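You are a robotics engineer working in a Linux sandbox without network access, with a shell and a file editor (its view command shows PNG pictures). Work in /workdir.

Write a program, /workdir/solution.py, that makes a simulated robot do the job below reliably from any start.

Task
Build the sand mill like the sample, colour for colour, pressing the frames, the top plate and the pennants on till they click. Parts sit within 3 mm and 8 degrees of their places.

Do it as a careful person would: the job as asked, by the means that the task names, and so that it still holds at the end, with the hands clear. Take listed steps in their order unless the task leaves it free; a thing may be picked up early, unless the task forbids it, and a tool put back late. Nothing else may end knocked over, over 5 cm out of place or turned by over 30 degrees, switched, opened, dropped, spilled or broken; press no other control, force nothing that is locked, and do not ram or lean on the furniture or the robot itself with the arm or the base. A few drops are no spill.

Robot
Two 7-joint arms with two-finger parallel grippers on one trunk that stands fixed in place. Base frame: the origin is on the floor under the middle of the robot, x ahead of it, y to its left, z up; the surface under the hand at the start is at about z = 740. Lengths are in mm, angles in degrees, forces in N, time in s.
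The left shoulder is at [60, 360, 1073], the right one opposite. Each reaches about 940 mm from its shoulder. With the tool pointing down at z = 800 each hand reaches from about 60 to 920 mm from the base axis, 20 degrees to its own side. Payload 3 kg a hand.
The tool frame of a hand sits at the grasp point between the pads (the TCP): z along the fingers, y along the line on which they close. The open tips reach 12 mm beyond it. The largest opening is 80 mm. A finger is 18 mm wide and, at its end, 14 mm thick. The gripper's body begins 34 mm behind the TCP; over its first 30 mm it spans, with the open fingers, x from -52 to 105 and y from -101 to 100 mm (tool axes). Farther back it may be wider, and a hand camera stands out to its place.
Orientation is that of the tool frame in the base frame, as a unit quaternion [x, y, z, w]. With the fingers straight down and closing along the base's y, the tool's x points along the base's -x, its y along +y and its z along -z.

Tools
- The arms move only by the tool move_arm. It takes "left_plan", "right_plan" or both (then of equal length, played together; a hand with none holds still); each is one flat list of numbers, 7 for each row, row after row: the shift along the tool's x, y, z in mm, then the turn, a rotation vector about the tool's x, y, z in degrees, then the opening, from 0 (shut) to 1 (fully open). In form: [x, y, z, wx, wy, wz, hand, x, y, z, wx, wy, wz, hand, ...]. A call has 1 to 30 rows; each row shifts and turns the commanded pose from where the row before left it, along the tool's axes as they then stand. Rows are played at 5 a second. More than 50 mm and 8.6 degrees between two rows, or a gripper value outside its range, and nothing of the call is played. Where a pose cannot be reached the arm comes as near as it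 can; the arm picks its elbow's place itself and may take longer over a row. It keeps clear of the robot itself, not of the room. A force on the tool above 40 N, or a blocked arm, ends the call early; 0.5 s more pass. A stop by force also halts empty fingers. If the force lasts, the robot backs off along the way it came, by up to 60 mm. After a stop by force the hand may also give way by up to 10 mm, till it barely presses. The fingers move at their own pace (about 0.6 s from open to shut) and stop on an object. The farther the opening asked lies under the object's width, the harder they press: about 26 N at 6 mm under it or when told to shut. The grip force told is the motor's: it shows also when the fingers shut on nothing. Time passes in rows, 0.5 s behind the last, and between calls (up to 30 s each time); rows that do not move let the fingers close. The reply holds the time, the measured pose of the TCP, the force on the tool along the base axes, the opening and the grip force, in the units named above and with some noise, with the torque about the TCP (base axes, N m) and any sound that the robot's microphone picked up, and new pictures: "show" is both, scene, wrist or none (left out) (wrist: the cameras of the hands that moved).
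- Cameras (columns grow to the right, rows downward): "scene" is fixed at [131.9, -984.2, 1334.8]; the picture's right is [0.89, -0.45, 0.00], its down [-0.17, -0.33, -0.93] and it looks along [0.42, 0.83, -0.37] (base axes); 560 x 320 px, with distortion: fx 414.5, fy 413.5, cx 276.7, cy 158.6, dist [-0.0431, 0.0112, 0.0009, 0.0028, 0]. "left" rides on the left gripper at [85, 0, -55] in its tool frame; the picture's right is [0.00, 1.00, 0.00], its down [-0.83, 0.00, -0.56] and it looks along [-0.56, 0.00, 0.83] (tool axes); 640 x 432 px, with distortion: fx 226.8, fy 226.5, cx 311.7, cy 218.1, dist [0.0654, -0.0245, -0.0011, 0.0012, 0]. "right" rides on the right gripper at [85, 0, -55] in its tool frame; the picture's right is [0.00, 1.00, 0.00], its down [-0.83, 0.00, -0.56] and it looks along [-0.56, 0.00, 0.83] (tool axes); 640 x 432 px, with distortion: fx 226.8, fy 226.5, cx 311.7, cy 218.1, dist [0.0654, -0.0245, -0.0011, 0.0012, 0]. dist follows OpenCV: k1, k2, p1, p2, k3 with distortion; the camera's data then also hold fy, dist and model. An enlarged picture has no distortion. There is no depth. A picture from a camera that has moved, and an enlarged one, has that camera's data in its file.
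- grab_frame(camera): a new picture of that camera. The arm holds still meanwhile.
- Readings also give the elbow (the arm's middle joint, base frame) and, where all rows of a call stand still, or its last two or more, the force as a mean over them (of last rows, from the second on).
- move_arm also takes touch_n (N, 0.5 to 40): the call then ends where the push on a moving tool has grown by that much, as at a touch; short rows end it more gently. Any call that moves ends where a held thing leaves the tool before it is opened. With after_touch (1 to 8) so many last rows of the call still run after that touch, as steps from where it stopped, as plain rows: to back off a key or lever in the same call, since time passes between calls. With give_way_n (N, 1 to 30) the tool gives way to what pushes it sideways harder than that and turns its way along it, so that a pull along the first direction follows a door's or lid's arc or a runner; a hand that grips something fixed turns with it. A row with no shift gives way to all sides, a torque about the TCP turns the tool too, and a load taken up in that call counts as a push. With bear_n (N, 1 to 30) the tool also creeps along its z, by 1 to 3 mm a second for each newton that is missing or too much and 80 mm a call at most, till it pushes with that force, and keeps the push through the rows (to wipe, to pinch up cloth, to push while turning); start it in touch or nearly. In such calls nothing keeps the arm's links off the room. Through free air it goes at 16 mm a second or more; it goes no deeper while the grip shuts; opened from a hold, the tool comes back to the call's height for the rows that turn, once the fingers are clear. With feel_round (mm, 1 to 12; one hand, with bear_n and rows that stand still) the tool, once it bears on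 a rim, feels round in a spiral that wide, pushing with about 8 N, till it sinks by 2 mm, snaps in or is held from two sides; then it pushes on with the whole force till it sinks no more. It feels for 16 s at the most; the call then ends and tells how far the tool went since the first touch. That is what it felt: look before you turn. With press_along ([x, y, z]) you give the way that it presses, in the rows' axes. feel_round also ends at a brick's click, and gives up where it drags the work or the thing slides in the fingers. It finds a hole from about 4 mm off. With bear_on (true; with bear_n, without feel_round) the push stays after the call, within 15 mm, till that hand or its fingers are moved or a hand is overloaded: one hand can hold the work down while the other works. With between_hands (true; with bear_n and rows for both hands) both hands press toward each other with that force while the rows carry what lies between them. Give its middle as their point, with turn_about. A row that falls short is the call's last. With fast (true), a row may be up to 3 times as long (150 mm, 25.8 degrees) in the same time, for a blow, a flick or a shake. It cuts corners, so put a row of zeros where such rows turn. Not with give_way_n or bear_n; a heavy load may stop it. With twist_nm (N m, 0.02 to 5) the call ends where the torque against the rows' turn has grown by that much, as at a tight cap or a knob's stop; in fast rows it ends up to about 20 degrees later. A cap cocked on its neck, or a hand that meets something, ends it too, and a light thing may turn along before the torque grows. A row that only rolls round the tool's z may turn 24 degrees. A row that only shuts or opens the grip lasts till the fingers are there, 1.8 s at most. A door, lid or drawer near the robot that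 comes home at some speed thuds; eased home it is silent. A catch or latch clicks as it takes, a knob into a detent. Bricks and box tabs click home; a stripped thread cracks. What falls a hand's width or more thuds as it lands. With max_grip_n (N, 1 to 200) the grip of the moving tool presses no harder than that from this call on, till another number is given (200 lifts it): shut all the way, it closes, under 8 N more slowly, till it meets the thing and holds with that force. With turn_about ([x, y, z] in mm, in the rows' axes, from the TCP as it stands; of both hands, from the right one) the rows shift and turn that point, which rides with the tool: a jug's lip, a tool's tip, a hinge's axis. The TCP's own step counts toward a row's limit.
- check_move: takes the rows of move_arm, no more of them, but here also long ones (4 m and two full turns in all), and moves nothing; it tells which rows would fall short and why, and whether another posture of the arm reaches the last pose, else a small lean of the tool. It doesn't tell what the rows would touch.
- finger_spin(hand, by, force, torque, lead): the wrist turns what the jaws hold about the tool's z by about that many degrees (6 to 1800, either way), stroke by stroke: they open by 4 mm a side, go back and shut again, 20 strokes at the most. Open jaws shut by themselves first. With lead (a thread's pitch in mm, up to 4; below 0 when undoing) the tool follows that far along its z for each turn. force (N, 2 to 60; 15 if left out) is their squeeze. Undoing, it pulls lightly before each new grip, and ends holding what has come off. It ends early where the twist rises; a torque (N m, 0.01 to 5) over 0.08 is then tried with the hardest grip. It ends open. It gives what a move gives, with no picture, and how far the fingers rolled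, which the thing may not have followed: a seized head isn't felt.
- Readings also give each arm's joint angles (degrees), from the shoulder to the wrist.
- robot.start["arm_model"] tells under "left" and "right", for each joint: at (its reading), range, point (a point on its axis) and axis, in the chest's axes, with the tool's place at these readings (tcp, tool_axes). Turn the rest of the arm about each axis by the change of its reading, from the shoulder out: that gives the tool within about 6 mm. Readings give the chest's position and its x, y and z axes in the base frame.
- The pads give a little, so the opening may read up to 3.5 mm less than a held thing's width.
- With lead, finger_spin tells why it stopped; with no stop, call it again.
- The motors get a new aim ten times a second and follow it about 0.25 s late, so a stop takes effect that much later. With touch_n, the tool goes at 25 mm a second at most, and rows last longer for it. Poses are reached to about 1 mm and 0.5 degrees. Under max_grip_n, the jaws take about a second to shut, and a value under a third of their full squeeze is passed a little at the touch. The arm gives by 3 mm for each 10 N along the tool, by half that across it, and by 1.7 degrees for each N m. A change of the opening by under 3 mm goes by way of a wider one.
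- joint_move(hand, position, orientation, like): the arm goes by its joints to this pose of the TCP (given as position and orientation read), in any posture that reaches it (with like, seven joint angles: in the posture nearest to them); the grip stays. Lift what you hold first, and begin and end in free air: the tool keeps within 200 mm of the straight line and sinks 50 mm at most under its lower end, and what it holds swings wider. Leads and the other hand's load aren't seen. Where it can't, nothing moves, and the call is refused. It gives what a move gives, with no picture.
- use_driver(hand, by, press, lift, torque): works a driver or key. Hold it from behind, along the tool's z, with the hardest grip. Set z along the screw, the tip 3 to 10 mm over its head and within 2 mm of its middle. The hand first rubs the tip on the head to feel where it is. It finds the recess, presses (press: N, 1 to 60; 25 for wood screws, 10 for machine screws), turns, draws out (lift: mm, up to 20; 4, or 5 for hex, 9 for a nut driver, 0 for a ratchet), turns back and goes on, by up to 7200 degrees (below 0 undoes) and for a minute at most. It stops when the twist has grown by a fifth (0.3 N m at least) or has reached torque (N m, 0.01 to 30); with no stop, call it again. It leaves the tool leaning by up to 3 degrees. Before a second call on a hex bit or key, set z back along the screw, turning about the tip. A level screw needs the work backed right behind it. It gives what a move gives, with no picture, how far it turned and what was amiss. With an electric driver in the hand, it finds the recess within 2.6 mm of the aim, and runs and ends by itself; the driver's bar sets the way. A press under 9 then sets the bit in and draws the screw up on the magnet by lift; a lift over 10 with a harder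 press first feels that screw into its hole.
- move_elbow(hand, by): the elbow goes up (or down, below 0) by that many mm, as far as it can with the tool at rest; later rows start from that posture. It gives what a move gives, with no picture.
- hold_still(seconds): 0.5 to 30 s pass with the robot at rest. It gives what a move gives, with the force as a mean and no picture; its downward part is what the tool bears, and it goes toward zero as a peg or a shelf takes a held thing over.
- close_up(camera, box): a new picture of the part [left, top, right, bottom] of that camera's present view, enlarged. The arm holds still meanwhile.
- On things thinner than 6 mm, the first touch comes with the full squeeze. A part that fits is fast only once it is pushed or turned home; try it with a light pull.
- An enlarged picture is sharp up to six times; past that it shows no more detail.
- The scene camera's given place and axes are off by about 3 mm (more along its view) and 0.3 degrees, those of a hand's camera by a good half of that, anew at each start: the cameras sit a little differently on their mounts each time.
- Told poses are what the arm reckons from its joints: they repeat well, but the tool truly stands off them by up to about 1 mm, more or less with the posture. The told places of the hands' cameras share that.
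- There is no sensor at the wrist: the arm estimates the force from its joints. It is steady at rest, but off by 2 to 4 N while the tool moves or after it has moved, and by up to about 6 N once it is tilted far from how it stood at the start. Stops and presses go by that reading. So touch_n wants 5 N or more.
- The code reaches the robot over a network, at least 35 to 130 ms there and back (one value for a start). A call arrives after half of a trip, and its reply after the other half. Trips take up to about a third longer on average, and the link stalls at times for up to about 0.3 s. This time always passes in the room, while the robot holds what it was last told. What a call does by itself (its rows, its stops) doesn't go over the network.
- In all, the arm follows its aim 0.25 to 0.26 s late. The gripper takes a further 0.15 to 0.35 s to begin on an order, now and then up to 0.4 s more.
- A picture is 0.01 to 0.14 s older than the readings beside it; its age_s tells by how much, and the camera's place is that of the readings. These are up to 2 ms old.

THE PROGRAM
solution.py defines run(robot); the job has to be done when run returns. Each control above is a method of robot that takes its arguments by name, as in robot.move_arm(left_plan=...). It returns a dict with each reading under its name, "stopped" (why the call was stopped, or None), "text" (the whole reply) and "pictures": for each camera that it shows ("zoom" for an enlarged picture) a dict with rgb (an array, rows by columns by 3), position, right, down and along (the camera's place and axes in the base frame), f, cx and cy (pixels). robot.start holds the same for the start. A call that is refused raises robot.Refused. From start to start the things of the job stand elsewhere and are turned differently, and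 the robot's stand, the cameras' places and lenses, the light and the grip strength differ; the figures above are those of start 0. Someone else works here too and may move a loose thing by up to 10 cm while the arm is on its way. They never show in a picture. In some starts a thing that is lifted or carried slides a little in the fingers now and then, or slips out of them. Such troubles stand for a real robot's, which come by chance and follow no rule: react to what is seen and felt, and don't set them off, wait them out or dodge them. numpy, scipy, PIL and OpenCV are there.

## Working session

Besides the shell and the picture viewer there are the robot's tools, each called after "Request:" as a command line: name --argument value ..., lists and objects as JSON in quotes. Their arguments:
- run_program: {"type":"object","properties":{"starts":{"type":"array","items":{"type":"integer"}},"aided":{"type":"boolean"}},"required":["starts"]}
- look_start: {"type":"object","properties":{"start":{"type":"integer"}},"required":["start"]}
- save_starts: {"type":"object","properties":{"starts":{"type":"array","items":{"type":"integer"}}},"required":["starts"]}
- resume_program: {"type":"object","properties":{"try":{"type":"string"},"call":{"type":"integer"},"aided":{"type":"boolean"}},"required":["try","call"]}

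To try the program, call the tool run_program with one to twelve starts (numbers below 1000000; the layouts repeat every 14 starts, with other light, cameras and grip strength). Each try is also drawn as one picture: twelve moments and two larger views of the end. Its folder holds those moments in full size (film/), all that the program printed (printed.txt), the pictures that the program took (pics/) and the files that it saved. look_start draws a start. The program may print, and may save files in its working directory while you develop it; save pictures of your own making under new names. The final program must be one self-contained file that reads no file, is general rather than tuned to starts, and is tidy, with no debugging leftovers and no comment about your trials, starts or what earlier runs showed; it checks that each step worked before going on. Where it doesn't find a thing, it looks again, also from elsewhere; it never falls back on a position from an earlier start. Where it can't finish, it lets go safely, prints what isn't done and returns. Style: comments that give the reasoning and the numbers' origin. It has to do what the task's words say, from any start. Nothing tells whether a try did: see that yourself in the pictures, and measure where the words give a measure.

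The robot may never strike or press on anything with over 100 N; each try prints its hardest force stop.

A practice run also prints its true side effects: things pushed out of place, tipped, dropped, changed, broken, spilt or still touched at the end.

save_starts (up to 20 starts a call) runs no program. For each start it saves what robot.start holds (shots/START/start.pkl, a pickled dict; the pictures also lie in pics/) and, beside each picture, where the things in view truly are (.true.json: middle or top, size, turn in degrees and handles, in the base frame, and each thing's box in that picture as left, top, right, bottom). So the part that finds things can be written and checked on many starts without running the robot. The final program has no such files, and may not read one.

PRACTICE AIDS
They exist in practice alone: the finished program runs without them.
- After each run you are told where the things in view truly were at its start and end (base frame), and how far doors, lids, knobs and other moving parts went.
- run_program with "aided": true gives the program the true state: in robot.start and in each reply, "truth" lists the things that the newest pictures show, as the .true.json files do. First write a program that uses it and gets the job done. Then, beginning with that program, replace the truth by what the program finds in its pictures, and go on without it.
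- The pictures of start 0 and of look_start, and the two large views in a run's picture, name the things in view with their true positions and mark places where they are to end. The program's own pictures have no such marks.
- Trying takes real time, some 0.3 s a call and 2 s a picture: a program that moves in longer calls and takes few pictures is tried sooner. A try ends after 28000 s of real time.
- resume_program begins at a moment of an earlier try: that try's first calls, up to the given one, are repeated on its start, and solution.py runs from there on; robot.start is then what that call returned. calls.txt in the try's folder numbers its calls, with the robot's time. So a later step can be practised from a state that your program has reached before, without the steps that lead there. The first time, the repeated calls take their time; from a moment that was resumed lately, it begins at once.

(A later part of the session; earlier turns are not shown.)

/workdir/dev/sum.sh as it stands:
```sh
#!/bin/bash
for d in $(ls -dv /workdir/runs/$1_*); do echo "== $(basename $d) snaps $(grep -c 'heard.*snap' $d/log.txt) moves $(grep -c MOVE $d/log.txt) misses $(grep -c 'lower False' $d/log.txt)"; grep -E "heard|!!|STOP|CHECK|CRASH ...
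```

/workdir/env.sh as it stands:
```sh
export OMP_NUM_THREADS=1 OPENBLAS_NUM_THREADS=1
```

Request:
run_program --starts '[26,40,30,31,32,41]' --aided true

```text
start 26: the program ran to its end; ended at 755 s after 603 calls; force stops 0; side effects: none; picture: runs/030_start26/film.png
truly, at the start (base frame, mm): white catch pan middle [599.0, 62.0, 760.0], turned 13.0 degrees; purple pail middle [601.0, -69.0, 766.0], turned -3.0 degrees; yellow mill wheel middle [717.0, 308.0, 770.0], turned -90.0 degrees; pink mill wheel middle [611.0, 319.0, 770.0], turned -114.0 degrees; orange mill wheel middle [717.0, 208.0, 770.0], turned -90.0 degrees; yellow hopper middle [690.0, -152.0, 773.0], turned -90.0 degrees; green sieve middle [670.0, -79.0, 760.0], turned -3.0 degrees; blue frame middle [802.0, 156.0, 781.0], turned 72.0 degrees; red frame middle [861.0, 58.0, 778.0], turned 107.0 degrees; green frame middle [809.0, 333.0, 781.0], turned 79.0 degrees; white top plate middle [629.0, 201.0, 761.0], turned -6.0 degrees; red pennant middle [698.0, -16.0, 782.0], turned 167.0 degrees; red pennant middle [617.0, -228.0, 763.0], turned 140.0 degrees; sample mill middle [793.0, -111.0, 878.0], turned -90.0 degrees; paddle wheel axle middle [675.0, -309.0, 770.0], turned -90.0 degrees; teal mill foot middle [715.0, 79.0, 767.0], turned -90.0 degrees
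truly, at the end (base frame, mm): white catch pan middle [716.0, 101.0, 765.0], turned 90.0 degrees; purple pail middle [716.0, 36.0, 771.0], turned -4.0 degrees; yellow mill wheel middle [716.0, 100.0, 805.0], turned -90.0 degrees; pink mill wheel middle [716.0, 101.0, 857.0], turned -90.0 degrees; orange mill wheel middle [716.0, 101.0, 909.0], turned -90.0 degrees; yellow hopper middle [716.0, 101.0, 952.0], turned -90.0 degrees; green sieve middle [716.0, 102.0, 974.0], turned -17.0 degrees; blue frame middle [716.0, 100.0, 805.0], turned 90.0 degrees; red frame middle [716.0, 100.0, 857.0], turned 90.0 degrees; green frame middle [716.0, 100.0, 909.0], turned 90.0 degrees; white top plate middle [716.0, 101.0, 941.0], turned -90.0 degrees; red pennant middle [715.0, 50.0, 973.0], turned -91.0 degrees; red pennant middle [716.0, 138.0, 973.0], turned -90.0 degrees

start 40: the program ran to its end; ended at 789 s after 626 calls; force stops 0; side effects: none; picture: runs/030_start40/film.png
truly, at the start (base frame, mm): white catch pan middle [599.0, 62.0, 760.0], turned 13.0 degrees; purple pail middle [601.0, -69.0, 766.0], turned -3.0 degrees; yellow mill wheel middle [717.0, 308.0, 770.0], turned -90.0 degrees; pink mill wheel middle [611.0, 319.0, 770.0], turned -114.0 degrees; orange mill wheel middle [717.0, 208.0, 770.0], turned -90.0 degrees; yellow hopper middle [690.0, -152.0, 773.0], turned -90.0 degrees; green sieve middle [670.0, -79.0, 760.0], turned -3.0 degrees; blue frame middle [802.0, 156.0, 781.0], turned 72.0 degrees; red frame middle [861.0, 58.0, 778.0], turned 107.0 degrees; green frame middle [809.0, 333.0, 781.0], turned 79.0 degrees; white top plate middle [629.0, 201.0, 761.0], turned -6.0 degrees; red pennant middle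 [698.0, -16.0, 782.0], turned 167.0 degrees; red pennant middle [617.0, -228.0, 763.0], turned 140.0 degrees; sample mill middle [793.0, -111.0, 878.0], turned -90.0 degrees; paddle wheel axle middle [675.0, -309.0, 770.0], turned -90.0 degrees; teal mill foot middle [715.0, 79.0, 767.0], turned -90.0 degrees
truly, at the end (base frame, mm): white catch pan middle [715.0, 100.0, 765.0], turned 90.0 degrees; purple pail middle [716.0, 36.0, 771.0], turned -3.0 degrees; yellow mill wheel middle [715.0, 100.0, 805.0], turned -90.0 degrees; pink mill wheel middle [716.0, 99.0, 857.0], turned -90.0 degrees; orange mill wheel middle [716.0, 100.0, 909.0], turned -90.0 degrees; yellow hopper middle [715.0, 100.0, 952.0], turned -90.0 degrees; green sieve middle [715.0, 100.0, 974.0], turned -3.0 degrees; blue frame middle [716.0, 100.0, 805.0], turned 90.0 degrees; red frame middle [716.0, 100.0, 857.0], turned 89.0 degrees; green frame middle [716.0, 100.0, 909.0], turned 90.0 degrees; white top plate middle [716.0, 100.0, 941.0], turned -91.0 degrees; red pennant middle [715.0, 49.0, 973.0], turned -90.0 degrees; red pennant middle [716.0, 137.0, 973.0], turned -91.0 degrees

start 30: the program ran to its end; ended at 787 s after 629 calls; force stops 0; side effects: none; picture: runs/030_start30/film.png
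truly, at the start (base frame, mm): white catch pan middle [598.0, -43.0, 760.0], turned 38.0 degrees; purple pail middle [566.0, -142.0, 754.0], turned 21.0 degrees; yellow mill wheel middle [717.0, 208.0, 770.0], turned -90.0 degrees; pink mill wheel middle [634.0, 185.0, 770.0], turned -90.0 degrees; orange mill wheel middle [717.0, 108.0, 770.0], turned -90.0 degrees; yellow hopper middle [690.0, -252.0, 773.0], turned -90.0 degrees; green sieve middle [682.0, -157.0, 760.0], turned -90.0 degrees; blue frame middle [844.0, 108.0, 781.0], turned -150.0 degrees; red frame middle [812.0, 0.0, 781.0], turned -90.0 degrees; green frame middle [790.0, 221.0, 781.0], turned -30.0 degrees; white top plate middle [630.0, 65.0, 761.0], turned -90.0 degrees; red pennant middle [834.0, -83.0, 782.0], turned -16.0 degrees; red pennant middle [620.0, -255.0, 782.0], turned -90.0 degrees; sample mill middle [793.0, -211.0, 878.0], turned -90.0 degrees; paddle wheel axle middle [675.0, -409.0, 770.0], turned -90.0 degrees; teal mill foot middle [715.0, -21.0, 767.0], turned -90.0 degrees
truly, at the end (base frame, mm): white catch pan middle [715.0, 2.0, 765.0], turned 90.0 degrees; purple pail middle [716.0, -63.0, 771.0], turned 20.0 degrees; yellow mill wheel middle [715.0, 0.0, 805.0], turned -90.0 degrees; pink mill wheel middle [716.0, 0.0, 857.0], turned -90.0 degrees; orange mill wheel middle [716.0, 1.0, 909.0], turned -90.0 degrees; yellow hopper middle [716.0, 0.0, 952.0], turned -90.0 degrees; green sieve middle [715.0, 0.0, 974.0], turned -91.0 degrees; blue frame middle [715.0, 1.0, 805.0], turned 90.0 degrees; red frame middle [715.0, 1.0, 857.0], turned -90.0 degrees; green frame middle [715.0, 1.0, 909.0], turned -90.0 degrees; white top plate middle [715.0, 1.0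, 941.0], turned -90.0 degrees; red pennant middle [715.0, -50.0, 973.0], turned -90.0 degrees; red pennant middle [715.0, 38.0, 973.0], turned -90.0 degrees

start 31: the program ran to its end; ended at 884 s after 687 calls; force stops 0; side effects: none; picture: runs/030_start31/film.png
truly, at the start (base frame, mm): white catch pan middle [585.0, -133.0, 759.0], turned -122.0 degrees; purple pail middle [571.0, 66.0, 754.0], turned -19.0 degrees; yellow mill wheel middle [717.0, 208.0, 770.0], turned -90.0 degrees; pink mill wheel middle [617.0, 243.0, 770.0], turned -45.0 degrees; orange mill wheel middle [717.0, 108.0, 770.0], turned -90.0 degrees; yellow hopper middle [690.0, -252.0, 773.0], turned -90.0 degrees; green sieve middle [701.0, -126.0, 760.0], turned 0.0 degrees; blue frame middle [834.0, 115.0, 781.0], turned -145.0 degrees; red frame middle [861.0, -10.0, 777.0], turned 82.0 degrees; green frame middle [837.0, 226.0, 781.0], turned -75.0 degrees; white top plate middle [630.0, 65.0, 761.0], turned -90.0 degrees; red pennant middle [796.0, -106.0, 782.0], turned 62.0 degrees; red pennant middle [607.0, -249.0, 782.0], turned 9.0 degrees; sample mill middle [793.0, -211.0, 878.0], turned -90.0 degrees; paddle wheel axle middle [675.0, -409.0, 770.0], turned -90.0 degrees; teal mill foot middle [715.0, -21.0, 767.0], turned -90.0 degrees
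truly, at the end (base frame, mm): white catch pan middle [716.0, 1.0, 765.0], turned -89.0 degrees; purple pail middle [716.0, -63.0, 771.0], turned 25.0 degrees; yellow mill wheel middle [715.0, 0.0, 805.0], turned -90.0 degrees; pink mill wheel middle [716.0, -1.0, 857.0], turned -90.0 degrees; orange mill wheel middle [716.0, -1.0, 909.0], turned -90.0 degrees; yellow hopper middle [716.0, 1.0, 952.0], turned -90.0 degrees; green sieve middle [716.0, 1.0, 974.0], turned 150.0 degrees; blue frame middle [716.0, 0.0, 805.0], turned 90.0 degrees; red frame middle [716.0, 0.0, 857.0], turned 90.0 degrees; green frame middle [716.0, 0.0, 909.0], turned -90.0 degrees; white top plate middle [716.0, 0.0, 941.0], turned -90.0 degrees; red pennant middle [716.0, -51.0, 973.0], turned -84.0 degrees; red pennant middle [716.0, 37.0, 973.0], turned -91.0 degrees

start 32: the program ran to its end; ended at 614 s after 539 calls; force stops 0; side effects: none; picture: runs/030_start32/film.png
truly, at the start (base frame, mm): white catch pan middle [600.0, -166.0, 760.0], turned -45.0 degrees; purple pail middle [502.0, -117.0, 754.0], turned -54.0 degrees; yellow mill wheel middle [502.0, 88.0, 770.0], turned -45.0 degrees; pink mill wheel middle [374.0, -9.0, 758.0], turned -56.0 degrees; orange mill wheel middle [572.0, 18.0, 770.0], turned -45.0 degrees; yellow hopper middle [807.0, -256.0, 773.0], turned -45.0 degrees; green sieve middle [745.0, -190.0, 760.0], turned 140.0 degrees; blue frame middle [637.0, 84.0, 776.0], turned 131.0 degrees; red frame middle [774.0, -9.0, 781.0], turned 143.0 degrees; green frame middle [548.0, 167.0, 781.0], turned -72.0 degrees; white top plate middle [541.0, -75.0, 761.0], turned -45.0 degrees; red pennant middle [750.0, -327.0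, 782.0], turned 135.0 degrees; red pennant middle [679.0, -220.0, 782.0], turned -39.0 degrees; teal mill foot middle [662.0, -75.0, 767.0], turned -45.0 degrees; mill work board middle [663.0, -73.0, 751.0], turned -45.0 degrees; sample mill middle [852.0, -155.0, 878.0], turned -45.0 degrees
truly, at the end (base frame, mm): white catch pan middle [647.0, -59.0, 765.0], turned -45.0 degrees; purple pail middle [693.0, -104.0, 771.0], turned -10.0 degrees; yellow mill wheel middle [647.0, -60.0, 805.0], turned -45.0 degrees; pink mill wheel middle [647.0, -59.0, 857.0], turned -45.0 degrees; orange mill wheel middle [647.0, -60.0, 909.0], turned -45.0 degrees; yellow hopper middle [647.0, -60.0, 952.0], turned -46.0 degrees; green sieve middle [647.0, -60.0, 974.0], turned -145.0 degrees; blue frame middle [647.0, -60.0, 805.0], turned -45.0 degrees; red frame middle [647.0, -60.0, 857.0], turned 135.0 degrees; green frame middle [647.0, -60.0, 909.0], turned -45.0 degrees; white top plate middle [647.0, -60.0, 941.0], turned -45.0 degrees; red pennant middle [621.0, -33.0, 973.0], turned -46.0 degrees; red pennant middle [683.0, -96.0, 973.0], turned -46.0 degrees

start 41: the program ran to its end; ended at 774 s after 614 calls; force stops 0; side effects: none; picture: runs/030_start41/film.png
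truly, at the start (base frame, mm): white catch pan middle [673.0, -35.0, 760.0], turned -56.0 degrees; purple pail middle [654.0, -138.0, 766.0], turned 36.0 degrees; yellow mill wheel middle [767.0, 208.0, 770.0], turned -90.0 degrees; pink mill wheel middle [684.0, 185.0, 770.0], turned -90.0 degrees; orange mill wheel middle [787.0, 115.0, 770.0], turned 106.0 degrees; yellow hopper middle [740.0, -252.0, 773.0], turned -90.0 degrees; green sieve middle [761.0, -139.0, 760.0], turned -93.0 degrees; blue frame middle [894.0, 94.0, 781.0], turned -61.0 degrees; red frame middle [876.0, -71.0, 781.0], turned -116.0 degrees; green frame middle [907.0, 181.0, 779.0], turned 3.0 degrees; white top plate middle [680.0, 65.0, 761.0], turned -90.0 degrees; red pennant middle [614.0, -230.0, 770.0], turned 138.0 degrees; red pennant middle [654.0, -298.0, 782.0], turned -172.0 degrees; sample mill middle [843.0, -211.0, 878.0], turned -90.0 degrees; paddle wheel axle middle [725.0, -409.0, 770.0], turned -90.0 degrees; steel weight middle [695.0, -518.0, 757.0], turned -86.0 degrees
truly, at the end (base frame, mm): white catch pan middle [764.0, 1.0, 765.0], turned -90.0 degrees; purple pail middle [766.0, -63.0, 771.0], turned 37.0 degrees; yellow mill wheel middle [765.0, 0.0, 805.0], turned -90.0 degrees; pink mill wheel middle [766.0, 1.0, 857.0], turned -90.0 degrees; orange mill wheel middle [765.0, 0.0, 909.0], turned 90.0 degrees; yellow hopper middle [765.0, 1.0, 952.0], turned -90.0 degrees; green sieve middle [766.0, 0.0, 974.0], turned -78.0 degrees; blue frame middle [765.0, 0.0, 805.0], turned -90.0 degrees; red frame middle [765.0, 0.0, 857.0], turned -90.0 degrees; green frame middle [765.0, 0.0, 909.0], turned -90.0 degrees; white top plate middle [765.0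, 0.0, 941.0], turned -90.0 degrees; red pennant middle [765.0, 37.0, 973.0], turned -89.0 degrees; red pennant middle [765.0, -51.0, 973.0], turned -90.0 degrees
```

```bash
cd /workdir && ls && . ./env.sh && wc -l src/*.py solution.py && dev/sum.sh 030 | cut -c1-220
```

```text
build.sh
dev
env.sh
pics
runs
shots
solution.py
src
start0
   240 src/a_geometry.py
   145 src/b_parts.py
   229 src/c_vision.py
   208 src/d_find.py
   297 src/e_arm.py
   288 src/f_plan.py
   296 src/g_bench.py
   530 src/h_job.py
  2327 solution.py
  4560 total
== 030_start26 snaps 6 moves 17 misses 0
[755s c603 p115] !! The sand mill is built.
== 030_start30 snaps 6 moves 17 misses 2
[628s c498 p98] STOP right stopped in row 8 (right hand): the held thing left the tool; the commanded pose is now the measured one [] [108. -25. 199.]
[628s c498 p98] !! green sieve: stopped in row 8 (right hand): the held thing left the tool; the commanded pose is now the measured one
[787s c629 p123] !! The sand mill is built.
== 030_start31 snaps 7 moves 19 misses 0
[242s c160 p50] STOP left stopped in row 11 (left hand): the held thing left the tool; the commanded pose is now the measured one [] [-89. 56. 131.] y
[242s c160 p50] !! blue frame: stopped in row 11 (left hand): the held thing left the tool; the commanded pose is now the measured one
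[677s c541 p112] !! red pennant: it has moved
[714s c563 p120] !! red pennant: it has moved
[771s c601 p131] heard pop
[884s c687 p140] !! The sand mill is built.
== 030_start32 snaps 6 moves 14 misses 0
[614s c539 p103] !! The sand mill is built.
== 030_start40 snaps 6 moves 17 misses 2
[789s c626 p119] !! The sand mill is built.
== 030_start41 snaps 6 moves 16 misses 1
[321s c248 p62] !! pink wheel: it has moved
[774s c614 p121] !! The sand mill is built.
```

```bash
cd /workdir && . ./env.sh && cat dev/lg.sh && W=220 dev/lg.sh 030_start31 'identify|short at' | tail -90
```

```text
#!/bin/bash
# lg.sh RUN [pattern to drop]
grep -v -E "${2:-identify}" /workdir/runs/$1/log.txt | grep -v -E '^\s+[~^]+$|in <lambda>|old = getattr|, in _$' | sed -E 's/ +/ /g; s/\[ /[/g; s/ \]/]/g' | cut -c1-${W:-170}
[392s c296 p77] press True left [-20. -0. 146.] yaw63 pitch0 roll-0 calls 6 z147.4/lag0.7/F[-1 0 4] z146.5/lag0.5/F[1 2 6]
[393s c298 p77] MOVE pink wheel seat left cost 0.7 w76 s0 [-261. -100. 22.] yaw135 pitch-0 roll0 -> [-20. -1. 107.] yaw90 pitch-0 roll0
[400s c301 p78] measure pink wheel [-259.6 -100.1 17.3] y44.9 t9.0 moved[1.4 -0.2 -0.8] s0.84 err[0.5 -0.8 -0.7]
[407s c307 p79] held d [-0.4 0.2 0.6] [-0.7 0. -0.5] gap 74.9 s0.66 err[0.9 -0.5 -0.6]
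[412s c310 p80] held d [-0. -0.1 -0.1] [0.3 0. 0.3] gap 74.9 s0.75 err[0.3 -1. -1.3]
[412s c311 p81] base red frame [-18.9 0.1 75.2] y-0.1 t0.0 d [0.7 0.6 0.6] s0.84 err[-0.2 0.3 -0.8]
[431s c333 p81] lower True off [0.3 0.3 0.1] F [-1.4 -1.3 7.4] calls 22
[434s c337 p82] check pink wheel [0.5 -0.1 0.2] [0. -0.6 0.1] s0.95
[434s c338 p82] MOVE green frame seat left cost 0.8 w70 s0 [-246. 123. 47.] yaw105 pitch10 roll0 -> [-19. -0. 174.] yaw90 pitch10 roll0
[440s c340 p83] measure green frame [-244.8 122.9 -1.2] y15.3 t0.5 moved[1. -0.6 -1.4] s0.77 err[-0.4 0.1 -1.2]
[448s c346 p84] held d [0.4 -0.1 -0.7] [0.1 0.6 -0.1] gap 69.8 s0.76 err[0.1 -0.3 -0.7]
[452s c349 p85] held d [0. 0. -0.] [-0. 0.1 -0.] gap 69.8 s0.76 err[0.3 -0.4 -0.7]
[452s c350 p86] base red frame [-19.9 0.7 75.1] y-0.2 t0.0 d [-1.1 0.6 -0.1] s0.82 err[-1.3 -0.1 -0.9]
[460s c358 p86] lower True off [0.4 0.2 3.] F [0.1 -1.8 2.9] calls 8
[463s c362 p87] check green frame [0.1 0.1 1.] [-0.2 -0.3 0.1] s0.81
[473s c372 p87] heard snap
[473s c372 p87] press True left [-20. 1. 199.] yaw62 pitch0 roll0 calls 6 z199.7/lag0.7/F[1 0 6] z198.7/lag0.4/F[-1 0 7]
[474s c374 p87] MOVE orange wheel ASIDE left cost 7.6 w36 s0 [-148. 2. 21.] yaw-0 pitch-0 roll-0 -> [-252. 78. 22.] yaw30 pitch-0 roll0
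[483s c377 p88] measure orange wheel [-127.5 2.8 17.7] y-0.2 t2.3 moved[0.8 1.2 -0.1] s0.81 err[-0.8 0.6 -0.3]
[490s c383 p89] held d [0.1 -0. 0.4] [0. 0.1 0.2] gap 34.6 s0.81 err[-0.2 0.2 -0.8]
[493s c385 p90] held d [0. 0. -0.] [0. -0. 0.1] gap 34.6 s0.80 err[-1. 0.4 -0.3]
[500s c391 p91] measure orange wheel [-235.4 87.3 17.6] y-149.9 t4.7 moved[0.1 -1.3 -2.1] s0.67 err[-1. -0.3 -0.4]
[500s c392 p91] MOVE orange wheel seat left cost 0.6 w76 s0 [-235. 87. 21.] yaw120 pitch-0 roll0 -> [-20. 1. 160.] yaw90 pitch-0 roll-0
[506s c395 p92] measure orange wheel [-234. 86.9 17.4] y-150.1 t9.2 moved[1.4 -0.5 -0.2] s0.80 err[0.3 -0.8 -0.6]
[514s c401 p93] held d [0. 0.1 -0.5] [-2.2 -0. -0.2] gap 74.9 s0.73 err[-0.1 0. -0.6]
[519s c404 p94] held d [-0.1 -0. 0.] [0.1 0. 0.2] gap 74.9 s0.76 err[0.3 -0.5 -1.2]
[519s c405 p95] base green frame [-19.3 0.3 127.1] y-0.3 t0.0 d [0.7 -0.4 0.1] s0.79 err[0.4 -0.6 -0.9]
[537s c426 p95] lower True off [0.2 0.2 0.3] F [0.5 1.1 4.] calls 21
[540s c430 p96] check orange wheel [1.3 -0.2 0.1] [-0. 4.8 4.] s0.64
[540s c431 p96] MOVE white top plate seat left cost 5.4 w48 s0 [-111. -85. 13.] yaw-0 pitch-0 roll-0 -> [-44. 0. 192.] yaw-0 pitch-0 roll0
[548s c434 p97] measure white top plate [-84.3 -84.7 -0.9] y-0.4 t0.0 moved[1.6 0.7 -0.5] s0.89 err[-0.3 0.2 -0.9]
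[555s c440 p98] held d [0. -0.1 0.3] [-0.1 -0.1 0.2] gap 47.5 s0.80 err[-0.2 -0.4 -0.9]
[560s c443 p99] held d [-0. 0. 0.] [0. -0.1 0.] gap 47.5 s0.80 err[-0.6 0.3 -0.9]
[560s c444 p100] base green frame [-19.3 1.2 126.6] y-0.3 t0.0 d [-0. 0.9 -0.5] s0.79 err[-0.6 0.3 -1.4]
[570s c453 p100] lower True off [-0.2 -0.1 2.2] F [0.3 -0.3 2.3] calls 9
[574s c457 p101] check white top plate [-0. -0.3 1.8] [-0.3 0.1 -0.] s0.91
[582s c466 p101] heard snap
[582s c466 p101] press True left [-19. 1. 203.] yaw-0 pitch-0 roll-0 calls 5 z203.7/lag0.8/F[0 -3 4] z202.9/lag0.7/F[0 -3 5]
[590s c470 p101] MOVE yellow hopper seat right cost 0.7 w54 s0 [232. -26. 38.] yaw150 pitch0 roll-0 -> [-19. 1. 217.] yaw150 pitch0 roll-0
[596s c473 p102] measure yellow hopper [233.2 -26. 0.4] y-0.1 t0.0 moved[1.1 -0.3 0.1] s0.75 err[-0. 0.1 -0.6]
[603s c479 p103] held d [0.5 0.2 -1.3] [-0.3 -0.2 0.] gap 53.3 s0.78 err[-0.1 0.2 -0.1]
[608s c482 p104] held d [0. 0. 0.] [-0. 0. -0.] gap 53.3 s0.75 err[0.4 -0.7 -0.5]
[608s c483 p105] base white top plate [-19.2 0.5 179.4] y-0.3 t0.0 d [0.1 -0.7 0.8] s0.95 err[-0.5 -0.3 -0.6]
[620s c496 p105] lower True off [-0.1 0. -0.3] F [-0.1 0.3 4.5] calls 13
[624s c500 p106] check yellow hopper [-0.1 0.1 -0.1] [0.1 -0.1 -0.] s0.95
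[624s c501 p106] MOVE green sieve seat right cost 2.9 w54 s0 [105. -16. 19.] yaw30 pitch-0 roll-0 -> [-19. 0. 233.] yaw180 pitch-0 roll-0
[633s c506 p107] measure green sieve [106.7 -14.5 -0.1] y-0.2 t0.0 moved[2. 1.1 0.2] s0.73 err[-0.6 0.1 0.4]
[640s c512 p108] held d [-0.5 0.3 0.4] [-1.4 -0.2 0.] gap 53.3 s0.72 err[-0.5 -0.5 -0.6]
[648s c516 p109] held d [-0. -0. 0.] [-0. -0. 0.] gap 53.3 s0.76 err[0.6 0.4 -0.1]
[648s c517 p110] base yellow hopper [-19.5 0.4 180.2] y146.0 t0.0 d [-0.4 -0.1 -0.1] s0.89 err[0.1 -0.4 0.2]
[660s c530 p110] lower True off [-0.2 -0. -0.5] F [-0.9 -2. 5.1] calls 13
[664s c534 p111] check green sieve [0.1 -0.2 -0.3] [-0.1 0. -0.] s0.97
[670s c537 p111] MOVE red pennant seat left cost 4.7 w4 s0 [18. -92. 31.] yaw98 pitch10 roll0 -> [24. 0. 220.] yaw-0 pitch10 roll0
[677s c541 p112] measure red pennant None 
[677s c541 p112] !! red pennant: it has moved
[701s c554 p117] check purple pail [1.6 0.8 0.4] [4.4 6.7 -0.] s0.50
[701s c555 p118] check yellow hopper [-0.7 1.4 -0.2] [-0.9 0. 0.] s0.86
[701s c556 p119] check green sieve [-0.7 -0.4 -0.2] [0. 0.2 0.] s0.92
[708s c560 p119] MOVE red pennant seat left cost 8.7 w4 s0 [18. -91. 31.] yaw98 pitch10 roll0 -> [24. 0. 220.] yaw-0 pitch10 roll0
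[714s c563 p120] measure red pennant None 
[714s c563 p120] !! red pennant: it has moved
[738s c576 p125] check purple pail [1.6 0.1 0.4] [7.1 7.1 -0.] s0.50
[738s c577 p126] check yellow hopper [-1.7 2.2 -0.1] [-0.8 0.1 0.] s0.82
[738s c578 p127] check green sieve [-1.3 -0. 0.3] [0. 0.2 -0.] s0.92
[744s c582 p127] MOVE red pennant seat left cost 16.4 w4 s0 [19. -88. 35.] yaw68 pitch20 roll0 -> [26. -1. 224.] yaw-30 pitch20 roll0
[750s c585 p128] measure red pennant [18.6 -91.2 -0.2] y99.2 t0.2 moved[0.4 -1.4 -0.3] s0.80 err[-0.4 -1.3 0.]
[758s c591 p129] held d [0.5 0.1 0.2] [2.7 0.1 7.3] gap 3.2 s0.72 err[0.2 -1.8 -0.6]
[764s c594 p130] held d [-0. -0.1 0.1] [-0. -0. -0.3] gap 3.2 s0.57 err[-1.2 -0.2 -0.5]
[764s c595 p131] base white top plate [-18.8 0.3 179.6] y0.3 t0.0 d [0.4 -0.2 0.3] s0.91 err[-0.1 -0.5 -0.4]
[771s c601 p131] heard pop
[774s c604 p131] lower True off [-0.1 0.3 3.3] F [0.1 -0.4 5.5] calls 9
[777s c608 p132] check red pennant [1.3 0. 0.3] [-0.2 0.2 -5.7] s0.89
[789s c614 p132] heard snap
[793s c620 p132] press False left [-19. -24. 38.] yaw-91 pitch-71 roll-0 calls 6 z37.5/lag3.1/F[-4 -1 6] z37.5/lag3.8/F[-2 -2 8]
[820s c638 p132] heard snap
[820s c638 p132] press False right [18. 1. 265.] yaw91 pitch0 roll-0 calls 5 z264.9/lag0.4/F[0 0 1] z264.6/lag0.8/F[-1 1 2]
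[821s c640 p132] MOVE red pennant seat right cost 1.1 w4 s0 [230. -116. 31.] yaw-96 pitch0 roll-0 -> [-63. 0. 220.] yaw165 pitch-0 roll-0
[830s c644 p133] measure red pennant [231.1 -115.1 0.1] y99.4 t0.2 moved[1.5 0.9 -0.] s0.90 err[0.1 0.8 0.2]
[838s c650 p134] held d [0.1 -0.1 0.4] [0.2 -0.1 1.3] gap 3.2 s0.70 err[0.1 0.3 -1.2]
[844s c653 p135] held d [0. 0.2 0.] [-0.3 -0. 0.] gap 3.2 s0.83 err[0.1 0.3 -1.3]
[844s c654 p136] base white top plate [-19.2 0.2 179.7] y-0.2 t0.0 d [-0.4 -0.2 0.1] s0.97 err[-0.5 -0.7 -0.3]
[852s c662 p136] lower True off [-0.3 0.3 3.9] F [0. -2.9 0.8] calls 8
[856s c666 p137] check red pennant [-0.6 0.5 0.1] [0.1 -0.2 -0.1] s0.97
[874s c679 p137] heard snap
[874s c679 p137] press False left [-70. 1. 264.] yaw89 pitch-0 roll-0 calls 6 z264.8/lag0.6/F[0 0 4] z264.5/lag1.0/F[1 0 4]
[878s c682 p138] check purple pail [-1.5 1.2 0.5] [-0.2 0.2 -0.] s0.79
[878s c683 p139] check yellow hopper [-0.9 0.6 -0.6] [-1.2 -0.4 0.] s0.79
[878s c684 p140] check green sieve [-0.6 -0.5 -0.7] [-0.2 0.2 0.] s0.91
[884s c687 p140] !! The sand mill is built.
[884s c687 p140] END cpu 135
```

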